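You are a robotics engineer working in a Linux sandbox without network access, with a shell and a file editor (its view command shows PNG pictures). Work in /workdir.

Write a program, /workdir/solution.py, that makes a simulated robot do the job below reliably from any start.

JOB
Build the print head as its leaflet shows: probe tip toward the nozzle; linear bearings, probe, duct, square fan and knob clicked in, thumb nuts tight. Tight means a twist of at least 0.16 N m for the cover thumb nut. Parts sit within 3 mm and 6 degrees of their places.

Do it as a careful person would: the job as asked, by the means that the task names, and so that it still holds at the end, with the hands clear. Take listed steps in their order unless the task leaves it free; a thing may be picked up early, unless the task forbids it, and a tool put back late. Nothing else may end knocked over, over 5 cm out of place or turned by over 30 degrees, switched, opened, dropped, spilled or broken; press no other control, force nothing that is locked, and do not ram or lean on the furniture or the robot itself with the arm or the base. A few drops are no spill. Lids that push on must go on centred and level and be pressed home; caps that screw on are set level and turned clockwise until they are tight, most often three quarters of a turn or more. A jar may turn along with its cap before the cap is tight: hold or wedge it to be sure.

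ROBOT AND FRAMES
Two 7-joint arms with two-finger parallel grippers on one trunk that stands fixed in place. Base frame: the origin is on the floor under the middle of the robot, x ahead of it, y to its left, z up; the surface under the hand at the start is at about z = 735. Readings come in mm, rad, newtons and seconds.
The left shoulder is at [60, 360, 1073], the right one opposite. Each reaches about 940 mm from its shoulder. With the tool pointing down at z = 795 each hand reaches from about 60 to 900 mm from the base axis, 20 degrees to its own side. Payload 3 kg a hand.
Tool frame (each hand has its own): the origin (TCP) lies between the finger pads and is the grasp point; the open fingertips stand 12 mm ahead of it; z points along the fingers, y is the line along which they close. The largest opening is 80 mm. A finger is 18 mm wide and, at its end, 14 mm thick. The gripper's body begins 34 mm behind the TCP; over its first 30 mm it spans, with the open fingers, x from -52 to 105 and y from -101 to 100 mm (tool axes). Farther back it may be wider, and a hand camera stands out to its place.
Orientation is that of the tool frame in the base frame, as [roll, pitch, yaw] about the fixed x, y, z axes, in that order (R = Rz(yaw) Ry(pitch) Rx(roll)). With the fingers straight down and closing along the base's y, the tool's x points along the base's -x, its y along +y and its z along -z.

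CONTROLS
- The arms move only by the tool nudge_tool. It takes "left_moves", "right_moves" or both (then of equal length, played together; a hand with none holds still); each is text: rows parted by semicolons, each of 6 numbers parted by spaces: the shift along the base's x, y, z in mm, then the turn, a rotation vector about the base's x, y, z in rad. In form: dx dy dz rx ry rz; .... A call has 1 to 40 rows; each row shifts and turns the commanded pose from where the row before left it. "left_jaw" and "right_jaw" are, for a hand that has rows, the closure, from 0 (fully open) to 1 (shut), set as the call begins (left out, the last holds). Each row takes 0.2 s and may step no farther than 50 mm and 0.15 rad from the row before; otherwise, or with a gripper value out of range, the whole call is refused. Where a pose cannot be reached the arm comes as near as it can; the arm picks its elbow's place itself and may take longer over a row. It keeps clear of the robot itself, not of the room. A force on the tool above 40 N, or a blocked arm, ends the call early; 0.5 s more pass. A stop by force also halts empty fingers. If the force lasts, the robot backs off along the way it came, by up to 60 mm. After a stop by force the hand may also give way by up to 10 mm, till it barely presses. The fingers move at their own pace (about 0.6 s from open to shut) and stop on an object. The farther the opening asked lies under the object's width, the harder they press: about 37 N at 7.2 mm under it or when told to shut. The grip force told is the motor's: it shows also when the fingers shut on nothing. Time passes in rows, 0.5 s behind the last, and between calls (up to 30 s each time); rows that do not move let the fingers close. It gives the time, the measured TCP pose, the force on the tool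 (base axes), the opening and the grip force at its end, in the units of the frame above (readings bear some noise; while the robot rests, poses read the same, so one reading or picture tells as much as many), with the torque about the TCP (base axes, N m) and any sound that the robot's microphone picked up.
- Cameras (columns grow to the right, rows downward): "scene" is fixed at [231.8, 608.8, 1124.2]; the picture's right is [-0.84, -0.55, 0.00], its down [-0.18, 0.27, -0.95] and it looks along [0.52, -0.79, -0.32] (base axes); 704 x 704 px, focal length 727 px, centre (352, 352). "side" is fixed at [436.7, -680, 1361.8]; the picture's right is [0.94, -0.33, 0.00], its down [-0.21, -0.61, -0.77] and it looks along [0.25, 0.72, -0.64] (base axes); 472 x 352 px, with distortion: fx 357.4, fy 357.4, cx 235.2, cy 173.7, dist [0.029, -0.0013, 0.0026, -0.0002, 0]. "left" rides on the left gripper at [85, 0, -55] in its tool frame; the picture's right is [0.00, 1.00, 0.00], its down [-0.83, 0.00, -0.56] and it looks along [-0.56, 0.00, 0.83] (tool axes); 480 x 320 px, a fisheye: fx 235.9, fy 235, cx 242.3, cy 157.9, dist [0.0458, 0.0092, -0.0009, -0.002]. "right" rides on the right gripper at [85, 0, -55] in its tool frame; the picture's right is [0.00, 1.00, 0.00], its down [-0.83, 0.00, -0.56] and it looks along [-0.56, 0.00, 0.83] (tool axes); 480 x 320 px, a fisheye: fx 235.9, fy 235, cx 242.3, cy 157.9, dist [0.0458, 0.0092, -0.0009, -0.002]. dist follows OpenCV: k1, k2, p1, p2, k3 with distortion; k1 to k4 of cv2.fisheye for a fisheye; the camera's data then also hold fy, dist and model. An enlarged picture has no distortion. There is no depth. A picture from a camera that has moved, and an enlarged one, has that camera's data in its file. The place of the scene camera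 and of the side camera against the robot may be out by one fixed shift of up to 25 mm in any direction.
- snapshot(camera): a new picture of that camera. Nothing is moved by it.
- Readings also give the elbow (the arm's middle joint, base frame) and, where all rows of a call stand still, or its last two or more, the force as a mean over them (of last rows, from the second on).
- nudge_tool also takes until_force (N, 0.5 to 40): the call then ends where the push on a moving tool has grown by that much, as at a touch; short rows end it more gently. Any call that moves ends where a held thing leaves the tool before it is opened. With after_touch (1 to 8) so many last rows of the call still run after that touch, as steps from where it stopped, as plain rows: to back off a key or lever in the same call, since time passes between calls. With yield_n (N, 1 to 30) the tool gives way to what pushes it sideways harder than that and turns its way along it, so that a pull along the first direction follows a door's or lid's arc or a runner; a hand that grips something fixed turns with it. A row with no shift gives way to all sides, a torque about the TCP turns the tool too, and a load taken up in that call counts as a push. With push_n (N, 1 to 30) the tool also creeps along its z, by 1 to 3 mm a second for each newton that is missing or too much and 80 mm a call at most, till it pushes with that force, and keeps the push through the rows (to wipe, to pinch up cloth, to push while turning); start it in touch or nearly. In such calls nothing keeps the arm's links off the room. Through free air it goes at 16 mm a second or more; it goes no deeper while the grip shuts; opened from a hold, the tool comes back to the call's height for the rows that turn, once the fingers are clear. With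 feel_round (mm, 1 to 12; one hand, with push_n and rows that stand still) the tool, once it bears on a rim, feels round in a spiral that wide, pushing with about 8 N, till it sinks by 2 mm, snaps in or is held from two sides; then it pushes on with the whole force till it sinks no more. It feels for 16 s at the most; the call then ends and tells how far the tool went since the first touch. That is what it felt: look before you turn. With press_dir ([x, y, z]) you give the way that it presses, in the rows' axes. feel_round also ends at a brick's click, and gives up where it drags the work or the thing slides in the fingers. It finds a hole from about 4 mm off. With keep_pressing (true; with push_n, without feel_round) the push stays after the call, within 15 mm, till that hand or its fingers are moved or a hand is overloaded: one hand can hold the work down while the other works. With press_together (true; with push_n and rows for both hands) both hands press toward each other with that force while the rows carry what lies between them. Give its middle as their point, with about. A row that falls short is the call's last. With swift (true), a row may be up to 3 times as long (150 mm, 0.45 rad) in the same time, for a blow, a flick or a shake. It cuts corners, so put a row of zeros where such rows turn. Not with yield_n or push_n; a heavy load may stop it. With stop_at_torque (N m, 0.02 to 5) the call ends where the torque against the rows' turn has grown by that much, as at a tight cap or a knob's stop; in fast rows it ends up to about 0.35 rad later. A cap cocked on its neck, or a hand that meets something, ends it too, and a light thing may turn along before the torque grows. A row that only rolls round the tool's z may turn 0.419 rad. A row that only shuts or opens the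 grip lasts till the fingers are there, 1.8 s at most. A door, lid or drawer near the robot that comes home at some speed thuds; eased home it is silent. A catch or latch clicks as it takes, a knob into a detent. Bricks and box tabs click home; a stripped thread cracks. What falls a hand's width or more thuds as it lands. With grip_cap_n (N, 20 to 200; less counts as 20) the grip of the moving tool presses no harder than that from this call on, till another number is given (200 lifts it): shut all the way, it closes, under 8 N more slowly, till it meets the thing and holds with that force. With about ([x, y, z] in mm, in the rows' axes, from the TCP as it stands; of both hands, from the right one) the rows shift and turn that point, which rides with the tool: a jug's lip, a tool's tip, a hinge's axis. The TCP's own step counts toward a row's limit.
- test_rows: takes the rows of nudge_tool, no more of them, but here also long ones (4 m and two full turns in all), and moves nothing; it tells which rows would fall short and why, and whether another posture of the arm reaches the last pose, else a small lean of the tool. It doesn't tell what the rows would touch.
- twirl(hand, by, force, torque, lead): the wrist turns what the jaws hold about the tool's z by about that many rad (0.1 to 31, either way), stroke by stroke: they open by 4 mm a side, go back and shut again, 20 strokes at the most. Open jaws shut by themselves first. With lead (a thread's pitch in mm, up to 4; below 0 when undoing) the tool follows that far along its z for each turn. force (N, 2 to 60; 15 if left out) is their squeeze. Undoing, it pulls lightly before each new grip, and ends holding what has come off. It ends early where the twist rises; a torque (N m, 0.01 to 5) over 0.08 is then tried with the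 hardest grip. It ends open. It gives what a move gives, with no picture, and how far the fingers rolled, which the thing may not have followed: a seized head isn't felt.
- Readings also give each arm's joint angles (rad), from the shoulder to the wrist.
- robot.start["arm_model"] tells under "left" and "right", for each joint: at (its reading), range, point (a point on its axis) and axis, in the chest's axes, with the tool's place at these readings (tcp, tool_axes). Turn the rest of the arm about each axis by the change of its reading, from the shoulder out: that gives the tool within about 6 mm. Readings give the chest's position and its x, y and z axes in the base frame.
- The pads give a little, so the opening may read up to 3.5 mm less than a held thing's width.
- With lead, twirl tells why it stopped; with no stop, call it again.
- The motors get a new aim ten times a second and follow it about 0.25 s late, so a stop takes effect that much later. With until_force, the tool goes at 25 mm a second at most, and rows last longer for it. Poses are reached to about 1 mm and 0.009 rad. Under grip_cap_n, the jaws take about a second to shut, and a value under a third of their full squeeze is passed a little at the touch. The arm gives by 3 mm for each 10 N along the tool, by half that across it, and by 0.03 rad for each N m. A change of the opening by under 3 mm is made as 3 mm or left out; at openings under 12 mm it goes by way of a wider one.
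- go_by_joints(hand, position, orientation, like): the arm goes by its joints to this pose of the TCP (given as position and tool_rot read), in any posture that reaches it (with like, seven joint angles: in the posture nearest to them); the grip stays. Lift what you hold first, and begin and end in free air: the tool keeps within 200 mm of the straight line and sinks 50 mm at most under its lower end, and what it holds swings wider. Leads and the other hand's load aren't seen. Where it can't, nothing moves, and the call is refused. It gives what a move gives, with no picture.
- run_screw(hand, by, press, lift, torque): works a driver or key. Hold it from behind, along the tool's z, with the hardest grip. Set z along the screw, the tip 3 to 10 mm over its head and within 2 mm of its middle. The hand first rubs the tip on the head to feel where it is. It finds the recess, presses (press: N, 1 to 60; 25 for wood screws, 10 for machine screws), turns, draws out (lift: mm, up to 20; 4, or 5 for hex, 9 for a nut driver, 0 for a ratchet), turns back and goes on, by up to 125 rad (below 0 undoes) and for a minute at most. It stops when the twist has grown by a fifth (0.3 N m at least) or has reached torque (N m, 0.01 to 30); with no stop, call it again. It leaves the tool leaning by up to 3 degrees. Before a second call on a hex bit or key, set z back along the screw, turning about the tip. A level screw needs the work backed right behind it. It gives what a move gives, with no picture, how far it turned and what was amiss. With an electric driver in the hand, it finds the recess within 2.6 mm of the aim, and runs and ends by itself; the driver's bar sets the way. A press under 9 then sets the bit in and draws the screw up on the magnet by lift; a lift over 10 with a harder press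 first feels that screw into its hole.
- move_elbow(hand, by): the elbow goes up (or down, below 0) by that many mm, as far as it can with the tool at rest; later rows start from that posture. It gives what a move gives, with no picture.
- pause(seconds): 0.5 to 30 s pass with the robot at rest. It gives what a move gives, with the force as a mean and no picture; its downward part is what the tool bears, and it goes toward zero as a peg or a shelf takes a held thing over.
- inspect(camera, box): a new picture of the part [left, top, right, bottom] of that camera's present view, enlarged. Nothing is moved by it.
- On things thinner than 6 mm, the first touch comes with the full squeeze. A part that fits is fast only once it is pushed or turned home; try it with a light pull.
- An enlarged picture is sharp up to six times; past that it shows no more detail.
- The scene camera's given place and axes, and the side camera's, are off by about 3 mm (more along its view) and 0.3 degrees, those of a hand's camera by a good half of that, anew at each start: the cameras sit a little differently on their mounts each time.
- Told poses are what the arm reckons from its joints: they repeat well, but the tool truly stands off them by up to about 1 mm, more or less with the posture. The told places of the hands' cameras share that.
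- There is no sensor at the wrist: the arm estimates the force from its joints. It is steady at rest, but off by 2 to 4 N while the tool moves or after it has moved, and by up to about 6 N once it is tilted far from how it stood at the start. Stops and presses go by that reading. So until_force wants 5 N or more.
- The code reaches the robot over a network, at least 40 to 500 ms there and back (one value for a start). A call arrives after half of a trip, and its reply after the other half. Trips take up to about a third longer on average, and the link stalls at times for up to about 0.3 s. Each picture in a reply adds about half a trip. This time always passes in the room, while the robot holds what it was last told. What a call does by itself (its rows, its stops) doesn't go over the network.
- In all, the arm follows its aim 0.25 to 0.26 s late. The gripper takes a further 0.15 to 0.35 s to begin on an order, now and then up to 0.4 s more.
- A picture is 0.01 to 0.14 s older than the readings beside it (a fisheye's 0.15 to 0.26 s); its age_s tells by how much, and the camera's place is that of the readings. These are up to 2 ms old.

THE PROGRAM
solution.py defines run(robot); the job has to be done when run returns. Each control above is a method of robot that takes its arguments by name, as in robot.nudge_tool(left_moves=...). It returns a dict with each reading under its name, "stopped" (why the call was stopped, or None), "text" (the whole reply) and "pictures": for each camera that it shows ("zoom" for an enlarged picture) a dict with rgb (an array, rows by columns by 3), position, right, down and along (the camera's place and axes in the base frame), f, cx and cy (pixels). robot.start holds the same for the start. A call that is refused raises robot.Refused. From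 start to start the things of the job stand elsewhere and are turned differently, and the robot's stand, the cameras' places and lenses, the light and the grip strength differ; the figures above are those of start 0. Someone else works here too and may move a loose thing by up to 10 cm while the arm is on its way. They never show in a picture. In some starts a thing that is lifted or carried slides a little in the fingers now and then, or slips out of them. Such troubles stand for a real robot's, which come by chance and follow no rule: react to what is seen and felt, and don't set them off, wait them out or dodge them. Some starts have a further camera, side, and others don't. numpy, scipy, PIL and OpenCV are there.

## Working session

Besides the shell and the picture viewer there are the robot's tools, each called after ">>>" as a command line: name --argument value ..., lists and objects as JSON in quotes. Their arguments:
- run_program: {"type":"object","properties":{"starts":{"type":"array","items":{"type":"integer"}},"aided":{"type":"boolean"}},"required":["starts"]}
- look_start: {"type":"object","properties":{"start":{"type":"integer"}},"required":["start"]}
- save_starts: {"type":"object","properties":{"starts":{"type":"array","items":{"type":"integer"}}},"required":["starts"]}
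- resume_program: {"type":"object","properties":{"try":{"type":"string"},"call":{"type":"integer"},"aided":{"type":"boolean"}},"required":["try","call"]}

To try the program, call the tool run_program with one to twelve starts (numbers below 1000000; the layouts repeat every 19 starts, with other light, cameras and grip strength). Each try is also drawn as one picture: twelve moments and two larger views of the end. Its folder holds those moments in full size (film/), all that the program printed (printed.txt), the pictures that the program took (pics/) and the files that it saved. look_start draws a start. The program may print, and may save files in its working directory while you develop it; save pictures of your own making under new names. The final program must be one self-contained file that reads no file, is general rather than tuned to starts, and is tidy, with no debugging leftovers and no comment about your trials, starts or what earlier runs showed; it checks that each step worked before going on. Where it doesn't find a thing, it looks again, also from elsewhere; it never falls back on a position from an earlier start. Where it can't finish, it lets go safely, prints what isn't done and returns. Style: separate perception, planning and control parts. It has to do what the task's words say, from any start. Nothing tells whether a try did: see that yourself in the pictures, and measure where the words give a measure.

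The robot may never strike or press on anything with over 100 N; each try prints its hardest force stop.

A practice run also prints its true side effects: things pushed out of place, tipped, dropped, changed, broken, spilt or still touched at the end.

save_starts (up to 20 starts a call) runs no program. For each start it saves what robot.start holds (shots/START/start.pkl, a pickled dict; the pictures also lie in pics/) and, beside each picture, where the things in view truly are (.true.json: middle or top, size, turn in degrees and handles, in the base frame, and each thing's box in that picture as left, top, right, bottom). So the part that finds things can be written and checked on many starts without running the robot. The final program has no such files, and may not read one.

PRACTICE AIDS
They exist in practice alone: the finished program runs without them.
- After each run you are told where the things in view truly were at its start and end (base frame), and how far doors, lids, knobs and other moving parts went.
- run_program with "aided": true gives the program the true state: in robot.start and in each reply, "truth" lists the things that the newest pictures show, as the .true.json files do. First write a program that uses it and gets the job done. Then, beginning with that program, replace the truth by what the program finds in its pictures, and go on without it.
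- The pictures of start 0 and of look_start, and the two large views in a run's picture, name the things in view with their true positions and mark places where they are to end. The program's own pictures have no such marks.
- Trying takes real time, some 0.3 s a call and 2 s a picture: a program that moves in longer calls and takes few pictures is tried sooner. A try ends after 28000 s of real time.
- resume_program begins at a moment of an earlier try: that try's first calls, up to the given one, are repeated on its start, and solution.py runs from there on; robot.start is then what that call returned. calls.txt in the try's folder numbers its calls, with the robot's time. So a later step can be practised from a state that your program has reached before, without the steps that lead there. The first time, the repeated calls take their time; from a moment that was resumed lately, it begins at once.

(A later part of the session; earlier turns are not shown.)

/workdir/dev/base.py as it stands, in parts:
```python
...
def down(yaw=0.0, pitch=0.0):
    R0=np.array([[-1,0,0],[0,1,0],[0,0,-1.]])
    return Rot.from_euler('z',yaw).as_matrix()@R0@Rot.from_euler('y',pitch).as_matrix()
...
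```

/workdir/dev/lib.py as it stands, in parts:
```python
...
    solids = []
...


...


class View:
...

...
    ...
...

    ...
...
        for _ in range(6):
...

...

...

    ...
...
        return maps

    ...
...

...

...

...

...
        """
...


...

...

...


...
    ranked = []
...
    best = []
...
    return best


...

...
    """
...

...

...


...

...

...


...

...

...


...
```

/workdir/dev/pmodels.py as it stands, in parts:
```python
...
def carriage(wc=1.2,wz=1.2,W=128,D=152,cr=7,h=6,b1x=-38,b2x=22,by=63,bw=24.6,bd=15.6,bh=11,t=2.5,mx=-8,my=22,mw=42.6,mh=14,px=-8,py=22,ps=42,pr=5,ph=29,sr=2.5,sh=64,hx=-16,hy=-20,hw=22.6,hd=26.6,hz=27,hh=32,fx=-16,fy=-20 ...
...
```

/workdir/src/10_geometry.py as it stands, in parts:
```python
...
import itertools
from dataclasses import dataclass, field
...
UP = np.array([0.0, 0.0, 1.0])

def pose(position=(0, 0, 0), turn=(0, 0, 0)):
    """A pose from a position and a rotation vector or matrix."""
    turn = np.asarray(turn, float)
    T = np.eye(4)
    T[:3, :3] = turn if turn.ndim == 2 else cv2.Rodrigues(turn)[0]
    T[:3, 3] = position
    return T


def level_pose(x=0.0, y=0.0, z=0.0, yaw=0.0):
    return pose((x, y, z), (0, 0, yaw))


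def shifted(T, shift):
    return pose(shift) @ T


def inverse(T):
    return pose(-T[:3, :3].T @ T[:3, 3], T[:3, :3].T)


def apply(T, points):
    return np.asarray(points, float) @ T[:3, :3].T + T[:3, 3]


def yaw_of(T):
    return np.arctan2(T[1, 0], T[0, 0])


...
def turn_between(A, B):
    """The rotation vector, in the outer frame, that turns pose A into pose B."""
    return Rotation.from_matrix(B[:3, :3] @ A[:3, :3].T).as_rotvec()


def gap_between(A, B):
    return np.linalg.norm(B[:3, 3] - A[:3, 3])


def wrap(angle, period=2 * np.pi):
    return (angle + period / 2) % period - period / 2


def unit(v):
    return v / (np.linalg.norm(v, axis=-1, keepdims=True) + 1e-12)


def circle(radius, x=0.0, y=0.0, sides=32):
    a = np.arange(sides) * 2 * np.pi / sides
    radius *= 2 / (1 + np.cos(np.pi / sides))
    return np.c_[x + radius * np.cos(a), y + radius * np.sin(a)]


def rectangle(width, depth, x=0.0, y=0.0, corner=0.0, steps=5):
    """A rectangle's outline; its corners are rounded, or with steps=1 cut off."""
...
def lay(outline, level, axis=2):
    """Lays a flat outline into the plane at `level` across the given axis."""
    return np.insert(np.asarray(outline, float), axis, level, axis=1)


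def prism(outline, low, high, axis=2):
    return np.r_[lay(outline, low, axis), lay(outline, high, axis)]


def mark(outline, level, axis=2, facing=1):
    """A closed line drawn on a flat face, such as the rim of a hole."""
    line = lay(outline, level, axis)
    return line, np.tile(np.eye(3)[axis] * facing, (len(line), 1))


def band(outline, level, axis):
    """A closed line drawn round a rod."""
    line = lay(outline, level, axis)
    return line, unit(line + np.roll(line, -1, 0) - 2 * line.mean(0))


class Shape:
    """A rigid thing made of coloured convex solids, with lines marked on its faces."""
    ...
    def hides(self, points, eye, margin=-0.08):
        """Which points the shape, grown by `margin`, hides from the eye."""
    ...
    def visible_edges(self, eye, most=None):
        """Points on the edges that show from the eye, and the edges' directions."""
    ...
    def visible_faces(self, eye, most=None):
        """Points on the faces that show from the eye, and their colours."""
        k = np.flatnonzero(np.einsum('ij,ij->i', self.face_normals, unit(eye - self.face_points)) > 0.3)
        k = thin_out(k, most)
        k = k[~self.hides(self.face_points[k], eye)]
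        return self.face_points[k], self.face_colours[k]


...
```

View /workdir/pics/o1.png

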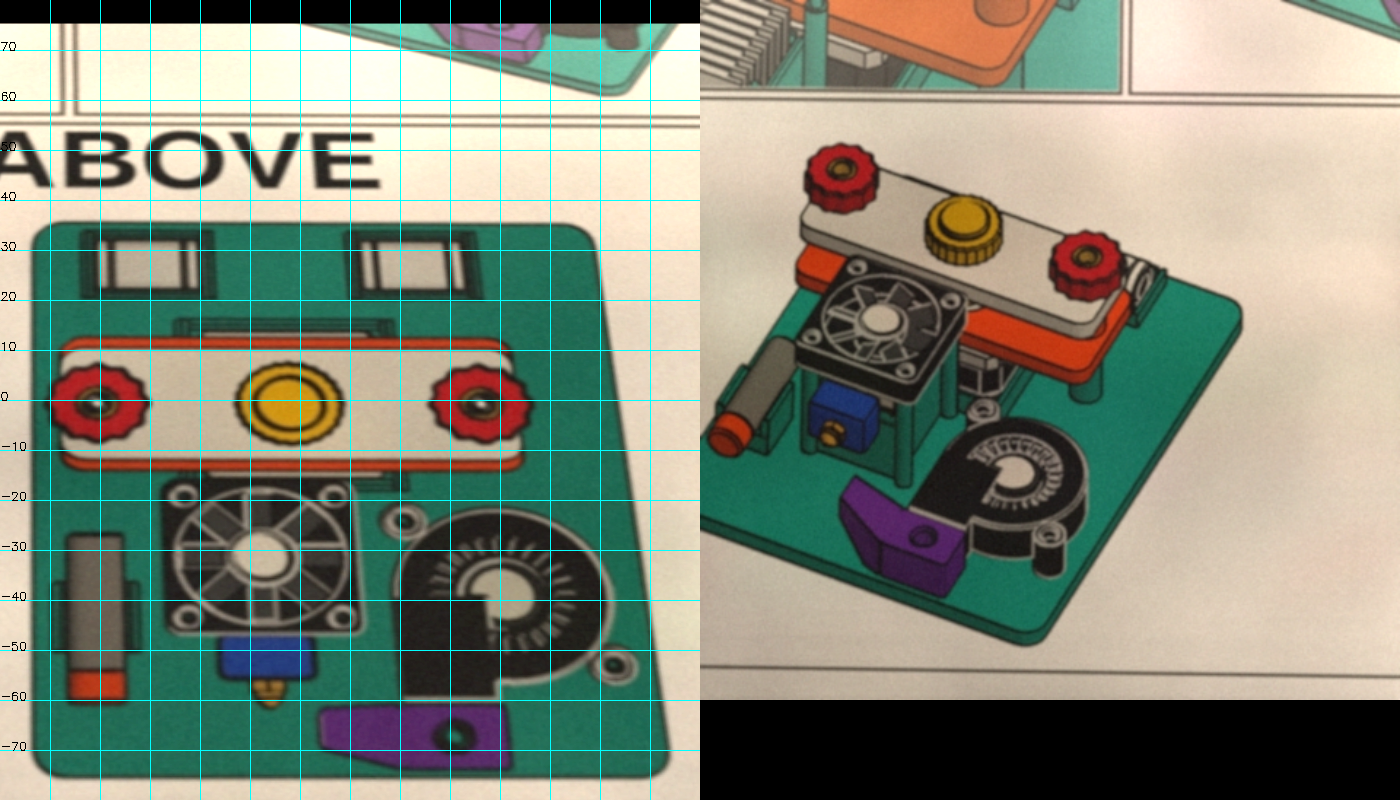

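```bash
cd /workdir; cat > src/20_kit.py <<'E'
# =====================================================================================
# The kit and the hand: shapes, seats and grips
# =====================================================================================
# Each part's frame has its origin in the plane on which the part lies, with z up.


def post(radius, low, high, x=0.0, y=0.0, sides=24):
    return prism(circle(radius, x, y, sides), low, high)


def peg(radius, low, high, x=0.0, y=0.0, chamfer=0.6):
    return np.r_[post(radius, low, high - chamfer, x, y, 20), lay(circle(radius - chamfer, x, y, 20), high)]


def block(width, depth, low, high, x=0.0, y=0.0, corner=0.0, steps=5):
    return prism(rectangle(width, depth, x, y, corner, steps), low, high)


def rim(radius, level, x=0.0, y=0.0):
    return mark(circle(radius, x, y, 20 if radius < 4 else 40), level)


def wall_pair(gap, length, top, x, y, axis):
    """Two facing walls along the given axis, with a lead-in at the top."""
    across, along = (x, y) if axis == 1 else (y, x)
    section = ((0, 5.9), (2.7, 5.9), (2.7, top), (1.2, top), (0, top - 1.5))
    return [prism([(across + side * (gap / 2 + u), z) for u, z in section], along - length / 2, along + length / 2, axis)
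            for side in (-1, 1)]


def pocket(width, depth, top, x, y):
    return wall_pair(width, depth + 5.4, top, x, y, 1) + wall_pair(depth, width + 0.01, top, x, y, 0)


def square_of(half, x=0.0, y=0.0):
    return [(x + a * half, y + b * half) for a in (-1, 1) for b in (-1, 1)]


def carriage_shape():
    teal = [block(128, 152, 0, 5.9, corner=7.1)]
    teal += pocket(24.6, 15.6, 11.9, -38, 63) + pocket(24.6, 15.6, 11.9, 22, 63) + pocket(43.2, 43.2, 14.9, -8, 22)
    teal += pocket(23, 27, 33, -16, -20) + [block(23, 27, 5.9, 28, -16, -20)]
    teal += wall_pair(12.6, 17.2, 21.9, -51, -36, 1) + [block(12.6, 17.2, 5.9, 13.8, -51, -36)]
    teal += [peg(2, 5.9, 17.4, 14.5, -10.4), peg(2, 5.9, 17.4, 55, -48), peg(2.9, 5.9, 14.2, 21, -66)]
    for x, y in square_of(16, -16, -20):
        teal += [post(2.7, 5.9, 46.5, x, y, 16), peg(1.5, 46.5, 51.5, x, y)]
    teal += [post(5, 5.9, 29.5, x, 22) for x in (-50, 34)]
    studs = [peg(2.4, 29.5, 63.9, x, 22) for x in (-50, 34)]
    return Shape([(s, 'teal') for s in teal] + [(s, 'metal') for s in studs], spacing=1.2)


def probe_shape():
    outline, end = circle(6, 0, 6), circle(5, 0, 6)
    return Shape([(np.r_[prism(outline, -14, 21, 1), lay(end, 22, 1)], 'metal'),
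                  (np.r_[prism(outline, -21, -14, 1), lay(end, -22, 1)], 'orange')], [band(outline, -14, 1)])


def bearing_shape():
    outline = circle(7.5, 0, 7.5)
    marks = [band(outline, x, 0) for x in (-8.8, -7.7, 7.7, 8.8)]
    marks += [mark(circle(6.3, 0, 7.5), 12 * side, 0, side) for side in (-1, 1)]
    return Shape([(np.r_[prism(outline, -11.4, 11.4, 0), prism(circle(6.9, 0, 7.5), -12, 12, 0)], 'metal')], marks)


def duct_shape():
    spout = np.r_[lay(rectangle(16, 15, 0, 7.5), -10.99, 0), lay(rectangle(10.2, 10.4, 2, 17.8), -26.9, 0)]
    return Shape([(block(22, 16, 0, 15, corner=1.5, steps=3), 'purple'), (spout, 'purple')], [rim(4, 15)])


def blower_shape():
    lugs = ((21, -18), (-19.5, 19.6))
    solids = [post(23, 0, 14.7, sides=48), block(19.8, 26.6, 0, 14.8, -13, -13.7)] + [post(5, 0, 14.7, *p) for p in lugs]
    return Shape([(s, 'black') for s in solids], [rim(14.9, 14.7), rim(7, 14.7)] + [rim(3.2, 14.7, *p) for p in lugs])


def hot_end_shape():
    metal = [block(21.9, 1.6, 0, 15.9, 0, y) for y in np.linspace(-12.2, 12.2, 8)]
    metal += [block(14, 25, 1.5, 14.5), prism(circle(2, 0, 8, 12), -20, -13, 1)]
    nozzle = np.r_[prism(circle(3, 0, 8, 12), -35, -31, 1), [[0, -39, 8]]]
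    return Shape([(s, 'metal') for s in metal] + [(block(19.6, 11.9, 1.2, 14.8, 0, -26, 1.5, 3), 'blue'), (nozzle, 'metal')])


def motor_shape():
    solids = [(block(41.8, 41.8, 0, 6, corner=3, steps=1), 'metal'), (block(41.7, 41.7, 6, 18, corner=5, steps=1), 'black'),
              (block(41.8, 41.8, 18, 23.9, corner=3, steps=1), 'metal'), (post(10.7, 23.9, 25.8, sides=32), 'metal'),
              (peg(2.5, 25.8, 57), 'metal')]
    sides = rectangle(41.9, 41.9, corner=4, steps=1)
    return Shape(solids, [rim(1.55, 23.9, *p) for p in square_of(15.5)] + [band(sides, z, 2) for z in (6, 18)])


def body_shape():
    solids = [(block(100, 38, 0, 6.5, corner=5.2), 'orange'), (peg(2.4, 6.5, 17, -17), 'metal')]
    solids += [(post(6, 6.5, 17.6, x), 'orange') for x in (-42, 42)]
    return Shape(solids, [rim(12.3, 6.5), rim(2.8, 17.6, -42), rim(2.8, 17.6, 42)])


def ring_shape(radius, height, colour, rims):
    solid = np.r_[post(radius, 0.6, height - 0.6, sides=32), post(radius - 0.6, 0, height, sides=32)]
    return Shape([(solid, colour)], [rim(r, height) for r in rims], spacing=0.6)


def cover_shape():
    return Shape([(block(100, 32, 0, 7, corner=5.2), 'white')], [rim(4.05, 7), rim(3.7, 7, -42), rim(3.7, 7, 42)])


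def nut_shape():
    return Shape([(post(11.1, 4.6, 12.9, sides=48), 'red'), (post(7, 0, 4.6), 'red')], [rim(4.55, 13), rim(2.8, 13)], 0.6)


def knob_shape():
    cap = np.r_[post(8, 7.2, 9.2, sides=32), lay(circle(7.2), 10)]
    return Shape([(post(11.8, 0.3, 7.2, sides=48), 'yellow'), (cap, 'yellow')], spacing=0.6)


def fan_shape():
    return Shape([(block(41, 41, 0, 10, corner=3.1), 'black')], [rim(17.9, 10), rim(6, 10)] + [rim(2.5, 10, *p) for p in square_of(16)])


def hand_shape(opening):
    """The gripper in its tool frame: fingers, palm, the box on its back and the wrist."""
    solids = []
    for side in (-1, 1):
        def section(width, inner, outer, z):
            return lay(rectangle(width, outer - inner, 0, side * (opening + inner + outer) / 2), z)
        solids += [np.r_[section(12, 0, 14.5, 12), section(18, 0, 14.5, 9), section(18, 0, 15, -6)],
                   np.r_[section(18, 6, 15, -6), section(21, 11, 26.5, -23), section(21, 11, 26.5, -35)]]
    solids.append(np.concatenate([lay(rectangle(x, y), z) for x, y, z in
                                  ((34, 194, -34), (42, 206, -42), (64, 206, -95), (44, 206, -126))]))
    solids += [block(26, 36, -86, -44, -40), post(65, -260, -100, sides=12)]
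    return Shape([(s, 'white') for s in solids], spacing=20)


CARRIAGE = carriage_shape()
HAND_CAMERA = Shape([(block(40, 32, -88, -48, 91), 'black')], spacing=20)
SHAPES = {'probe': probe_shape(), 'bearing': bearing_shape(), 'duct': duct_shape(), 'blower': blower_shape(),
          'hot end': hot_end_shape(), 'motor': motor_shape(), 'extruder body': body_shape(),
          'idler wheel': ring_shape(8, 10, 'metal', (6.15, 4.7, 3.25)), 'drive gear': ring_shape(6.95, 14, 'yellow', (3.3,)),
          'cover': cover_shape(), 'thumb nut': nut_shape(), 'knob': knob_shape(), 'square fan': fan_shape()}
TABLE_Z = 735.0


E
cat > src/30_view.py <<'E'
# =====================================================================================
# Perception
# =====================================================================================

# colour: hue, the hue's half width (degrees), least saturation
HUES = {'teal': (168, 26, 0.3), 'green': (97, 30, 0.4), 'orange': (18, 15, 0.5), 'red': (-3, 15, 0.42),
        'yellow': (47, 17, 0.36), 'purple': (278, 30, 0.3), 'blue': (222, 22, 0.42)}


def ramp(value, low, high):
    return np.clip((value - low) / (high - low), 0, 1).astype(np.float32)


def sample(image, pixels):
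    """Reads an image between its pixels; `pixels` has the form rows x columns x 2."""
    return cv2.remap(image, np.ascontiguousarray(pixels, np.float32), None, cv2.INTER_LINEAR)


class View:
    """One picture with its camera. `blockers` are (shape, pose) pairs that may stand in the way."""

    def __init__(self, picture, mount_error=np.eye(4), blockers=()):
        axes = np.array([picture['right'], picture['down'], picture['along']], float).T
        self.told = pose(picture['position'], Rotation.from_matrix(axes).as_matrix())
        self.camera = self.told @ mount_error
        self.focal = np.array([picture['f'], picture.get('fy', picture['f'])], float)
        self.centre = np.array([picture['cx'], picture['cy']], float) - 0.5
        self.fisheye = picture.get('model') == 'fisheye'
        self.radial = np.array(picture.get('dist', ()), float)[:4 if self.fisheye else 2]
        self.image = cv2.GaussianBlur(np.asarray(picture['rgb'], np.float32), (0, 0), 0.8)
        self.size = np.array(self.image.shape[1::-1])
        self.blockers = list(blockers)
        self._fields = {}

    def _stretch(self, r):
        return 1 + sum(k * r ** (2 * i + 2) for i, k in enumerate(self.radial))

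    def to_pixels(self, local):
        """Projects points that are given in the camera's frame."""
        if not len(self.radial):
            return local[..., :2] / np.maximum(local[..., 2:], 1) * self.focal + self.centre
        out = np.linalg.norm(local[..., :2], axis=-1, keepdims=True) + 1e-9
        r = np.arctan2(out, local[..., 2:]) if self.fisheye else out / np.maximum(local[..., 2:], 1)
        return local[..., :2] / out * r * self._stretch(r) * self.focal + self.centre

    def project(self, points):
        return self.to_pixels(apply(inverse(self.camera), points))

    def on_level(self, pixels, z):
        """Where the rays through these pixels meet the level z."""
        flat = (np.asarray(pixels, float) - self.centre) / self.focal
        r = seen = np.linalg.norm(flat, axis=-1, keepdims=True) + 1e-9
        for _ in range(6):
            r = seen / self._stretch(r)
        angle = r if self.fisheye else np.arctan(r)
        rays = np.concatenate([flat / seen * np.sin(angle), np.cos(angle)], -1) @ self.camera[:3, :3].T
        return self.camera[:3, 3] + rays * (z - self.camera[2, 3]) / np.minimum(rays[..., 2:], -0.05)

    def scale_at(self, point):
        """Pixels per mm at a point."""
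        return self.focal[0] / np.linalg.norm(point - self.camera[:3, 3])

    def shows(self, points, border=2.0):
        """Which points are in the picture and behind no blocker."""
        pixels = self.project(points)
        clear = np.all((pixels > border) & (pixels < self.size - 1 - border), axis=1)
        for shape, T in self.blockers:
            back = inverse(T)
            clear[clear] = ~shape.hides(apply(back, points[clear]), apply(back, self.camera[:3, 3]), 0.8)
        return clear

    @cached_property
    def table_colour(self):
        pixels = self.image[::4, ::4].reshape(-1, 3)
        grey = pixels[(np.ptp(pixels, axis=1) < 0.22 * pixels.max(1)) & (pixels.max(1) > 25)]
        return np.median(grey, axis=0) if len(grey) > 100 else np.full(3, 100.0)

    @cached_property
    def noise(self):
        return max(0.15, np.median(np.linalg.norm(self.image[::3, 2:] - self.image[::3, :-2], axis=2)) / 2)

    @cached_property
    def colours(self):
        """For each colour, how well each pixel has it (0 to 1)."""
        balanced = (self.image / self.table_colour).astype(np.float32)
        hue, saturation, value = cv2.split(cv2.cvtColor(balanced, cv2.COLOR_RGB2HSV))
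        lit = ramp(saturation * value, 0.06, 0.14)
        maps = {name: lit * ramp(-np.abs(wrap(hue - middle, 360)), -width - 4, -width + 4) * ramp(saturation, least - 0.08, least + 0.08)
                for name, (middle, width, least) in HUES.items()}
        maps['black'] = ramp(-value, -0.62, -0.48) * (1 - ramp(saturation * value, 0.14, 0.22))
        maps['white'] = ramp(value, 1.05, 1.25) * ramp(-saturation, -0.28, -0.2)
        return maps

    @cached_property
    def _gradients(self):
        dx, dy = (cv2.Sobel(self.image, cv2.CV_32F, *order, scale=1 / 8) for order in ((1, 0), (0, 1)))
        xx, yy, xy = ((a * b).sum(2) for a, b in ((dx, dx), (dy, dy), (dx, dy)))
        return np.dstack([xx - yy, 2 * xy, xx + yy])

    def edge_field(self, blur):
        """The edges' directions (as doubled angles), scaled to 0..1 by how clear they are."""
        blur = round(max(blur, 0.7), 1)
        if blur not in self._fields:
            tensor = cv2.GaussianBlur(self._gradients, (0, 0), 0.7)
            faint = (2.5 * self.noise) ** 2 + (0.02 * self.table_colour.mean()) ** 2
            self._fields[blur] = cv2.GaussianBlur((tensor[..., :2] / (tensor[..., 2:] + faint)).astype(np.float32), (0, 0), blur)
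        return self._fields[blur]

    def edges_of(self, shape, T, most=None, border=2.0):
        """A shape's visible edge points (in its own frame), their pixels and the edges' normals in the picture."""
        points, tangents = shape.visible_edges(apply(inverse(T), self.camera[:3, 3]), most)
        world = apply(T, points)
        pixels = self.project(world)
        along = (self.project(apply(T, points + 0.1 * tangents)) - pixels) / (0.1 * self.scale_at(T[:3, 3]))
        keep = self.shows(world, border) & (np.linalg.norm(along, axis=1) > 0.25)
        return points[keep], pixels[keep], unit(along[keep])[:, ::-1] * (1, -1)

    def faces_of(self, shape, T, most=None):
        """A shape's visible face points (in its own frame), by colour. Bare metal has none of its own."""
        points, colours = shape.visible_faces(apply(inverse(T), self.camera[:3, 3]), most)
        keep = self.shows(apply(T, points)) & (colours != 'metal')
        return {colour: points[keep & (colours == colour)] for colour in np.unique(colours[keep])}

    def match_edges(self, shape, T, reach):
        """Seeks the picture's edges within `reach` of the shape's.

        Gives the shape's points, the pixels found, the normals (scaled from pixels to mm) and weights.
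        """
        scale = self.scale_at(apply(T, shape.middle))
        span = max(3, int(reach * scale))
        points, pixels, normals = self.edges_of(shape, T, 1500, span + 3)
        if not len(points):
            return points, pixels, normals, np.zeros(0)
        steps = np.arange(-span - 1, span + 2)
        lines = pixels[:, None] + normals[:, None] * steps[:, None]
        profile = sum(sample(self.image, lines + k * (normals[:, None, ::-1] * (-1, 1))) for k in (-2, 0, 2)) / 3
        slope = np.linalg.norm(profile[:, 2:] - profile[:, :-2], axis=2) / 2
        before, at, after = slope[:, :-2], slope[:, 1:-1], slope[:, 2:]
        peaks = (at >= before) & (at > after) & (at > 0.6 + 1.5 * self.noise)
        best = np.arange(len(points)), np.argmax(peaks * np.sqrt(at) * np.exp(-(steps[2:-2] / span) ** 2), axis=1)
        offset = steps[2:-2][best[1]] + 0.5 * (before - after)[best] / np.minimum((before - 2 * at + after)[best], -1e-6)
        ok = peaks[best]
        found = pixels[ok] + normals[ok] * offset[ok, None]
        return points[ok], found, normals[ok] / scale, np.minimum(at[best][ok] / 6, 1)


def likeness(view, shape, T, shifts=np.zeros((1, 3)), slack=0.3):
    """How well a view shows the shape at T, shifted by each of `shifts`: its edges' and its colours' share."""
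    middle = apply(T, shape.middle)

    def moved(points):
        world = apply(T, points)
        pixels = view.project(world)
        rates = np.stack([view.project(world + step) - pixels for step in np.eye(3)])
        return (shifts @ rates.reshape(3, -1)).reshape(len(shifts), -1, 2) + pixels

    points, _, normals = view.edges_of(shape, T, 260)
    if len(points) < 12:
        return np.zeros(len(shifts)), np.zeros(len(shifts))
    doubled = np.c_[normals[:, 0] ** 2 - normals[:, 1] ** 2, 2 * normals[:, 0] * normals[:, 1]]
    seen = sample(view.edge_field(slack * view.scale_at(middle)), moved(points))
    edges = seen.reshape(len(shifts), -1) @ doubled.ravel() / len(points)
    faces = [sample(view.colours[colour], moved(points)) for colour, points in view.faces_of(shape, T, 120).items()]
    return edges, np.concatenate(faces, axis=1).mean(1) if faces else np.ones(len(shifts))


def score(view, shape, T):
    edges, colour = likeness(view, shape, T)
    return float(edges[0] * colour[0])


def search(view, shape, poses, shifts, slack, count=1):
    """Tries each pose with each shift; gives the best few that are unlike each other."""
    ranked = []
    for T in poses:
        edges, colour = likeness(view, shape, T, shifts, slack)
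        merit = (edges + 0.15) * colour
        ranked.append((merit.max(), shifted(T, shifts[merit.argmax()])))
    best = []
    for _, T in sorted(ranked, key=lambda item: -item[0]):
        if len(best) < count and all(np.linalg.norm(turn_between(T, B)) > 0.25 or gap_between(T, B) > 4 for B in best):
            best.append(T)
    return best


def shift_grid(reach, step, axes=np.eye(3)[:2]):
    line = np.arange(-round(reach / step), round(reach / step) + 1) * step
    return np.array([(a, b) for a in line for b in line if np.hypot(a, b) <= reach + step / 2]) @ axes


def adjust(views, shape, place, spread, reaches):
    """Robust least squares on edges.

    place(x) gives the shape's pose for each view, and `spread` how far each unknown is expected to be from 0.
    """
    x = np.zeros(len(spread))
    spread = np.asarray(spread, float)
    for reach in reaches:
        matches = [view.match_edges(shape, T, reach) for view, T in zip(views, place(x * spread))]
        trust = np.concatenate([weights * 40 / max(len(weights), 80) for *_, weights in matches]) / 0.07 ** 2

        def misfit(x):
            return np.concatenate([np.sum((view.project(apply(T, points)) - pixels) * normals, 1)
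                                   for view, T, (points, pixels, normals, _) in zip(views, place(x * spread), matches)])

        start = misfit(x)
        slopes = np.array([(misfit(x + 1e-3 * e) - start) / 1e-3 for e in np.eye(len(x))]).T
        step = np.zeros(len(x))
        for _ in range(5):
            weights = trust / (1 + ((start + slopes @ step) / (0.35 * reach)) ** 2) ** 2
            step = -np.linalg.solve(slopes.T @ (slopes * weights[:, None]) + np.eye(len(x)), slopes.T @ (weights * start) + x)
        x = x + step
    return x * spread


def refine(views, shape, T, spread, frame=None, reaches=(2.0, 1.4, 1.0, 0.7, 0.5)):
    """Fits a pose to the edges. `spread` is for three shifts and three turns in `frame` (level at T if left out)."""
    frame = pose(T[:3, 3]) if frame is None else frame
    local = inverse(frame) @ T

    def place(x):
        return [frame @ pose(x[:3], x[3:]) @ local] * len(views)

    return place(adjust(views, shape, place, spread, reaches))[0]


def calibrate(views, carriage):
    """How a hand camera truly sits against its told place, and the carriage's pose, from views of the carriage."""
    def parts(x):
        return carriage @ level_pose(*x[:4]), pose(x[4:7], x[7:10]), x[10:].reshape(-1, 3)

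    def place(x):
        T, error, sags = parts(x)
        return [view.camera @ inverse(shifted(view.told, sag) @ error) @ T for view, sag in zip(views, sags)]

    spread = [5, 5, 0.7, 0.05, 2, 2, 4, 0.005, 0.005, 0.005] + [0.2] * 3 * len(views)
    T, error, _ = parts(adjust(views, CARRIAGE, place, spread, (6, 5, 4, 3, 2, 1.4, 1.0, 0.7, 0.7)))
    return error, T


E
sed -i 's/^from dataclasses import dataclass, field/from dataclasses import dataclass, field\nfrom functools import cached_property, lru_cache/' src/10_geometry.py
sed -i 's/^def hand_shape(opening):/@lru_cache(maxsize=None)\ndef hand_shape(opening):/' src/20_kit.py
cat > src/40_reach.py <<'E'
# =====================================================================================
# Planning
# =====================================================================================

DOWN = np.diag([-1.0, 1.0, -1.0])
WRIST_BACK, WRIST_ASIDE = 207.0, 88.0   # from the TCP to the wrist's centre
WRIST_NEAR, WRIST_FAR = 225.0, 708.0    # how far that centre may be from the shoulder
ROLL_LOW, ROLL_HIGH = -3.55, 1.98       # the last joint's range


def tool_pose(point, heading=0.0, lean=0.0):
    """The tool pointing down. At heading 0 the camera is on the robot's side; a lean above 0 raises the camera."""
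    return pose(point, (0, 0, heading)) @ pose(turn=DOWN) @ pose(turn=(0, lean, 0))


class Reach:
    """What one arm can reach, reckoned with the elbow up."""

    def __init__(self, shoulder):
        self.shoulder = shoulder

    def bearing(self, point):
        return np.arctan2(*(point - self.shoulder)[1::-1])

    def split(self, T):
        """A tool pose's heading, counted the way that the wrist can turn, and its lean as a rotation vector."""
        axis = -T[:3, 2]
        lean = unit(np.cross(UP, axis)) * np.arccos(np.clip(axis[2], -1, 1))
        heading = yaw_of(pose(turn=-lean) @ T @ pose(turn=DOWN))
        middle = self.bearing(T[:3, 3]) + (ROLL_LOW + ROLL_HIGH) / 2
        return middle + wrap(heading - middle), lean

    def margin(self, T):
        """How far a tool pose is within reach, in mm; the roll counts 100 mm a radian."""
        out = T[:3, :3].T @ (T[:3, 3] - WRIST_BACK * T[:3, 2] - self.shoulder)
        distance = np.hypot(np.hypot(out[0], out[1]) - WRIST_ASIDE, out[2])
        roll = wrap(np.arctan2(-out[1], -out[0]) - (ROLL_LOW + ROLL_HIGH) / 2)
        return min(distance - WRIST_NEAR, WRIST_FAR - distance, 100 * ((ROLL_HIGH - ROLL_LOW) / 2 - abs(roll)))

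    def path(self, A, B, step=45.0, turn=0.14):
        """Poses from A to B, the last being B."""
        (heading_a, lean_a), (heading_b, lean_b) = self.split(A), self.split(B)
        swing = 1.05 * np.hypot(heading_b - heading_a, np.linalg.norm(lean_b - lean_a)) + 0.3 * np.linalg.norm(lean_b - lean_a)
        count = int(max(1, np.ceil(gap_between(A, B) / step), np.ceil(swing / turn)))
        return [pose(A[:3, 3] + s * (B - A)[:3, 3], lean_a + s * (lean_b - lean_a))
                @ tool_pose((0, 0, 0), heading_a + s * (heading_b - heading_a)) for s in np.arange(1, count + 1) / count]

    def vantage(self, mount, target, distance, slant=0.3, swing=0.0):
        """A tool pose from which the camera looks at the target.

        As far as the reach allows, it looks `slant` off straight down, from `swing` off the shoulder's side.
        """
        squint = np.arctan2(-mount[0, 2], mount[2, 2])
        options = []
        for more_slant, more_swing, aside in itertools.product(np.arange(-0.6, 0.61, 0.1), np.arange(-1.5, 1.51, 0.3), (0.0, 0.25)):
            T = tool_pose((0, 0, 0), self.bearing(target) + swing + more_swing, squint - aside - slant - more_slant)
            camera = T @ mount @ pose(turn=(aside, 0, 0))
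            T = shifted(T, target - apply(camera, (0, 0, distance)))
            lacking = max(0.0, 20 - self.margin(T)) + max(0.0, TABLE_Z + 100 - T[2, 3])
            options.append((lacking + abs(more_slant) + 0.3 * abs(more_swing) + 0.5 * aside, T))
        return min(options, key=lambda option: option[0])[1]


E
cat > src/50_arm.py <<'E'
# =====================================================================================
# Control
# =====================================================================================

FULL_OPENING = 80.0


class Trouble(Exception):
    """A step did not go as it should."""


def as_rows(start, poses):
    steps = [np.r_[(B - A)[:3, 3], turn_between(A, B)] for A, B in zip([start] + poses, poses)]
    return [' '.join(f'{value:.5f}' for value in step) for step in steps]


class Arm:
    """One arm with its gripper and camera."""

    def __init__(self, robot, side):
        self.robot, self.side = robot, side
        start = robot.start
        chest = pose(start['chest position'], np.array(start['chest axes']).T)
        self.reach = Reach(apply(chest, start['arm_model'][side]['point'][0]))
        self.read(start)
        self.lens = View(start['pictures'][side])
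        self.mount = inverse(self.tool) @ self.lens.told
        self.mount_error = np.eye(4)
        outward = np.sign(self.reach.shoulder[1])
        self.rest = tool_pose(self.reach.shoulder + (290, 210 * outward, -30), 0.6 * outward - 0.5)

    def read(self, reply):
        self.reply = reply
        turn = Rotation.from_euler('xyz', reply[f'{self.side}_tool_rot']).as_matrix()
        self.tool = pose(reply[f'{self.side}_position'], turn)
        self.force = np.array(reply[f'{self.side}_force'], float)
        self.opening = reply[f'{self.side}_grip_width']
        return reply

    def nudge(self, rows, opening=None, **options):
        if opening is not None:
            options[f'{self.side}_jaw'] = float(np.clip(1 - opening / FULL_OPENING, 0, 1))
        return self.read(self.robot.nudge_tool(**{f'{self.side}_moves': '; '.join(rows)}, **options))

    def stand(self, rows=1, **options):
        return self.nudge(['0 0 0 0 0 0'] * rows, **options)

    def route(self, goals, step=45.0, turn=0.14):
        return [T for A, B in zip([self.tool, *goals], goals) for T in self.reach.path(A, B, step, turn)]

    def can_go(self, *goals):
        rows = as_rows(self.tool, self.route(goals, 200.0, 0.8))
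        try:
            return 'would fall short' not in self.robot.test_rows(**{f'{self.side}_moves': '; '.join(rows[:40])})['text']
        except self.robot.Refused:
            return False

    def go(self, *goals, step=45.0, opening=None):
        """Moves through free air by way of the goals."""
        poses = self.route(goals, step)
        for first in range(0, len(poses), 40):
            reply = self.nudge(as_rows(self.tool if not first else poses[first - 1], poses[first:first + 40]), opening)
            if reply['stopped']:
                raise Trouble(f"the {self.side} hand was stopped: {reply['stopped']}")
        if gap_between(self.tool, goals[-1]) > 12 or np.linalg.norm(turn_between(self.tool, goals[-1])) > 0.1:
            raise Trouble(f'the {self.side} hand fell short')

    def settle(self, goal, within=0.25, tries=4):
        """Works off what a move has left over."""
        for _ in range(tries):
            miss = (goal - self.tool)[:3, 3]
            if np.hypot(miss[0], miss[1]) < within and abs(miss[2]) < 0.6 and np.linalg.norm(turn_between(self.tool, goal)) < 0.008:
                break
            self.go(goal)

    def look(self, point, radius, blockers=()):
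        """An enlarged picture of what lies within `radius` of a point."""
        local = apply(inverse(self.tool @ self.mount), point)
        size = self.lens.size
        half = min(max(radius * self.lens.focal[0] / np.linalg.norm(local), size[0] / 12), size[1] / 2)
        middle = np.clip(self.lens.to_pixels(local), half, size - half)
        box = [int(round(v)) for v in (*(middle - half), *(middle + half))]
        picture = self.robot.inspect(camera=self.side, box=box)['pictures']['zoom']
        return View(picture, self.mount_error, [(hand_shape(round(self.opening)), self.tool), *blockers])


E
cat > dev/build.sh <<'E'
#!/bin/bash
# usage: build.sh [extra dev files...]   (no args = clean final program)
cd /workdir; cat src/*.py "$@" > solution.py; python3 -m py_compile solution.py && cat src/*.py > dev/lib.py
E
chmod +x dev/build.sh
cat > dev/x_survey.py <<'E'
import pickle,time
def run(robot):
    t0=time.time()
    arms={s:Arm(robot,s) for s in ('left','right')}
    truth=robot.start['truth']; c=np.array(truth[0]['centre']); c[2]=735
    D={'truth':truth,'tiles':[],'cal':{'left':[],'right':[]},'start':robot.start}
    real=robot.inspect; last={}
    def shot(a,p,r):
        class W:
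            def inspect(s,**k):
                o=real(**k); last['p']=o['pictures']['zoom']; last['t']=o.get('truth'); return o
        a.robot=W(); a.look(p,r); a.robot=robot
        return dict(pic=last['p'],tool=a.tool,side=a.side,target=p,truth=last['t'],opening=a.opening)
    arms['right'].go(arms['right'].rest)
    for s,ys in (('left',(70,270)),('right',(-130,-330))):
        a=arms[s]
        try:
            for slant,swing in ((0.1,0),(0.65,1.0),(0.7,-0.5),(0.5,-2.0)):
                T=a.reach.vantage(a.mount,c+[0,0,15],270,slant,swing); a.go(T); D['cal'][s].append(shot(a,c+[0,0,15],105))
            for k,y in enumerate(ys):
                for x in (-210,-40,130)[::1 if k else -1]:
                    p=c+[x,y,0]; T=a.reach.vantage(a.mount,p,370,0.4); a.go(T); D['tiles'].append(shot(a,p,130))
        except Trouble as e: print('TROUBLE',e,a.reply['text'])
        a.go(a.rest)
    pickle.dump(D,open('survey.pkl','wb')); print('real',time.time()-t0)
E
dev/build.sh dev/x_survey.py
```

```text
(no output)
```

>>> run_program --starts '[0,2,7]' --aided true

```text
start 0: the program ran to its end; ended at 62 s after 43 calls; force stops 0; side effects: none; picture: runs/007_start0/film.png
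truly, at the start (base frame, mm): head carriage middle [772.0, -65.0, 767.0], turned -89.0 degrees; extruder motor middle [667.0, 136.0, 763.0], turned -132.0 degrees; extruder body middle [540.0, 48.0, 744.0], turned 159.0 degrees; drive gear middle [651.0, 78.0, 742.0], turned 97.0 degrees; idler wheel middle [573.0, 120.0, 740.0], turned 176.0 degrees; extruder cover middle [802.0, 244.0, 738.0], turned 32.0 degrees; hot end middle [536.0, -344.0, 743.0], turned -14.0 degrees; round blower middle [720.0, -280.0, 742.0], turned 45.0 degrees; cover thumb nut middle [651.0, -151.0, 741.0], turned 43.0 degrees; cover thumb nut middle [647.0, 243.0, 741.0], turned 88.0 degrees; feed knob middle [732.0, 81.0, 740.0], turned 45.0 degrees; square fan middle [716.0, -190.0, 740.0], turned 3.0 degrees; air duct middle [623.0, -67.0, 746.0], turned -85.0 degrees; bed probe middle [614.0, -318.0, 741.0], turned 33.0 degrees; linear bearing middle [625.0, -2.0, 742.0], turned -132.0 degrees; linear bearing middle [501.0, -62.0, 742.0], turned -1.0 degrees
truly, at the end (base frame, mm): head carriage middle [772.0, -65.0, 767.0], turned -89.0 degrees; extruder motor middle [667.0, 136.0, 763.0], turned -132.0 degrees; extruder body middle [540.0, 48.0, 744.0], turned 159.0 degrees; drive gear middle [651.0, 78.0, 742.0], turned 97.0 degrees; idler wheel middle [573.0, 120.0, 740.0], turned 176.0 degrees; extruder cover middle [802.0, 244.0, 738.0], turned 32.0 degrees; hot end middle [536.0, -344.0, 743.0], turned -14.0 degrees; round blower middle [720.0, -280.0, 742.0], turned 45.0 degrees; cover thumb nut middle [651.0, -151.0, 741.0], turned 43.0 degrees; cover thumb nut middle [647.0, 243.0, 741.0], turned 88.0 degrees; feed knob middle [732.0, 81.0, 740.0], turned 45.0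 degrees; square fan middle [716.0, -190.0, 740.0], turned 3.0 degrees; air duct middle [623.0, -67.0, 746.0], turned -85.0 degrees; bed probe middle [614.0, -318.0, 741.0], turned 33.0 degrees; linear bearing middle [625.0, -2.0, 742.0], turned -132.0 degrees; linear bearing middle [501.0, -62.0, 742.0], turned -1.0 degrees
real 46.89612102508545

start 2: the program ran to its end; ended at 57 s after 43 calls; force stops 0; side effects: none; picture: runs/007_start2/film.png
truly, at the start (base frame, mm): head carriage middle [598.0, -91.0, 767.0], turned -89.0 degrees; extruder motor middle [720.0, -14.0, 763.0], turned 89.0 degrees; extruder body middle [601.0, 177.0, 744.0], turned 67.0 degrees; drive gear middle [416.0, 71.0, 742.0], turned -76.0 degrees; idler wheel middle [504.0, 12.0, 740.0], turned 134.0 degrees; extruder cover middle [442.0, 149.0, 738.0], turned 80.0 degrees; hot end middle [629.0, -227.0, 743.0], turned 47.0 degrees; round blower middle [588.0, -426.0, 742.0], turned -90.0 degrees; cover thumb nut middle [430.0, -48.0, 741.0], turned 96.0 degrees; cover thumb nut middle [568.0, 10.0, 741.0], turned 116.0 degrees; feed knob middle [487.0, -50.0, 740.0], turned -3.0 degrees; square fan middle [743.0, -259.0, 740.0], turned 139.0 degrees; air duct middle [544.0, -256.0, 746.0], turned -65.0 degrees; bed probe middle [630.0, -282.0, 741.0], turned -83.0 degrees; linear bearing middle [397.0, -392.0, 742.0], turned 20.0 degrees; linear bearing middle [397.0, -183.0, 743.0], turned 70.0 degrees
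truly, at the end (base frame, mm): head carriage middle [598.0, -91.0, 767.0], turned -89.0 degrees; extruder motor middle [720.0, -14.0, 763.0], turned 89.0 degrees; extruder body middle [601.0, 177.0, 744.0], turned 67.0 degrees; drive gear middle [416.0, 71.0, 742.0], turned -76.0 degrees; idler wheel middle [504.0, 12.0, 740.0], turned 134.0 degrees; extruder cover middle [442.0, 149.0, 738.0], turned 80.0 degrees; hot end middle [629.0, -227.0, 743.0], turned 47.0 degrees; round blower middle [588.0, -426.0, 742.0], turned -90.0 degrees; cover thumb nut middle [430.0, -48.0, 741.0], turned 96.0 degrees; cover thumb nut middle [568.0, 10.0, 741.0], turned 116.0 degrees; feed knob middle [487.0, -50.0, 740.0], turned -3.0 degrees; square fan middle [743.0, -259.0, 740.0], turned 139.0 degrees; air duct middle [544.0, -256.0, 746.0], turned -65.0 degrees; bed probe middle [630.0, -282.0, 741.0], turned -83.0 degrees; linear bearing middle [397.0, -392.0, 742.0], turned 20.0 degrees; linear bearing middle [397.0, -183.0, 743.0], turned 70.0 degrees
real 48.388357400894165

start 7: the program ran to its end; ended at 62 s after 43 calls; force stops 0; side effects: none; picture: runs/007_start7/film.png
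truly, at the start (base frame, mm): head carriage middle [479.0, -29.0, 767.0], turned 5.0 degrees; extruder motor middle [641.0, 35.0, 763.0], turned 63.0 degrees; extruder body middle [700.0, 138.0, 744.0], turned -121.0 degrees; drive gear middle [654.0, -25.0, 742.0], turned -126.0 degrees; idler wheel middle [596.0, -259.0, 740.0], turned -28.0 degrees; extruder cover middle [423.0, 143.0, 738.0], turned -48.0 degrees; hot end middle [447.0, -417.0, 743.0], turned 6.0 degrees; round blower middle [441.0, -291.0, 742.0], turned -79.0 degrees; cover thumb nut middle [601.0, -53.0, 741.0], turned 171.0 degrees; cover thumb nut middle [346.0, 105.0, 741.0], turned -29.0 degrees; feed knob middle [476.0, -142.0, 740.0], turned -179.0 degrees; square fan middle [513.0, -217.0, 740.0], turned -54.0 degrees; air duct middle [334.0, -147.0, 746.0], turned -111.0 degrees; bed probe middle [304.0, -56.0, 741.0], turned 1.0 degrees; linear bearing middle [282.0, -345.0, 742.0], turned 88.0 degrees; linear bearing middle [432.0, -361.0, 742.0], turned 177.0 degrees
truly, at the end (base frame, mm): head carriage middle [479.0, -29.0, 767.0], turned 5.0 degrees; extruder motor middle [641.0, 35.0, 763.0], turned 63.0 degrees; extruder body middle [700.0, 138.0, 744.0], turned -121.0 degrees; drive gear middle [654.0, -25.0, 742.0], turned -126.0 degrees; idler wheel middle [596.0, -259.0, 740.0], turned -28.0 degrees; extruder cover middle [423.0, 143.0, 738.0], turned -48.0 degrees; hot end middle [447.0, -417.0, 743.0], turned 6.0 degrees; round blower middle [441.0, -291.0, 742.0], turned -79.0 degrees; cover thumb nut middle [601.0, -53.0, 741.0], turned 171.0 degrees; cover thumb nut middle [346.0, 105.0, 741.0], turned -29.0 degrees; feed knob middle [476.0, -142.0, 740.0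], turned -179.0 degrees; square fan middle [513.0, -217.0, 740.0], turned -54.0 degrees; air duct middle [334.0, -147.0, 746.0], turned -111.0 degrees; bed probe middle [304.0, -56.0, 741.0], turned 1.0 degrees; linear bearing middle [282.0, -345.0, 742.0], turned 88.0 degrees; linear bearing middle [432.0, -361.0, 742.0], turned 177.0 degrees
real 47.955496311187744
```

```bash
df -h /workdir | tail -1
```

```text
/dev/vda        252G  1.8G   80G   3% /
```

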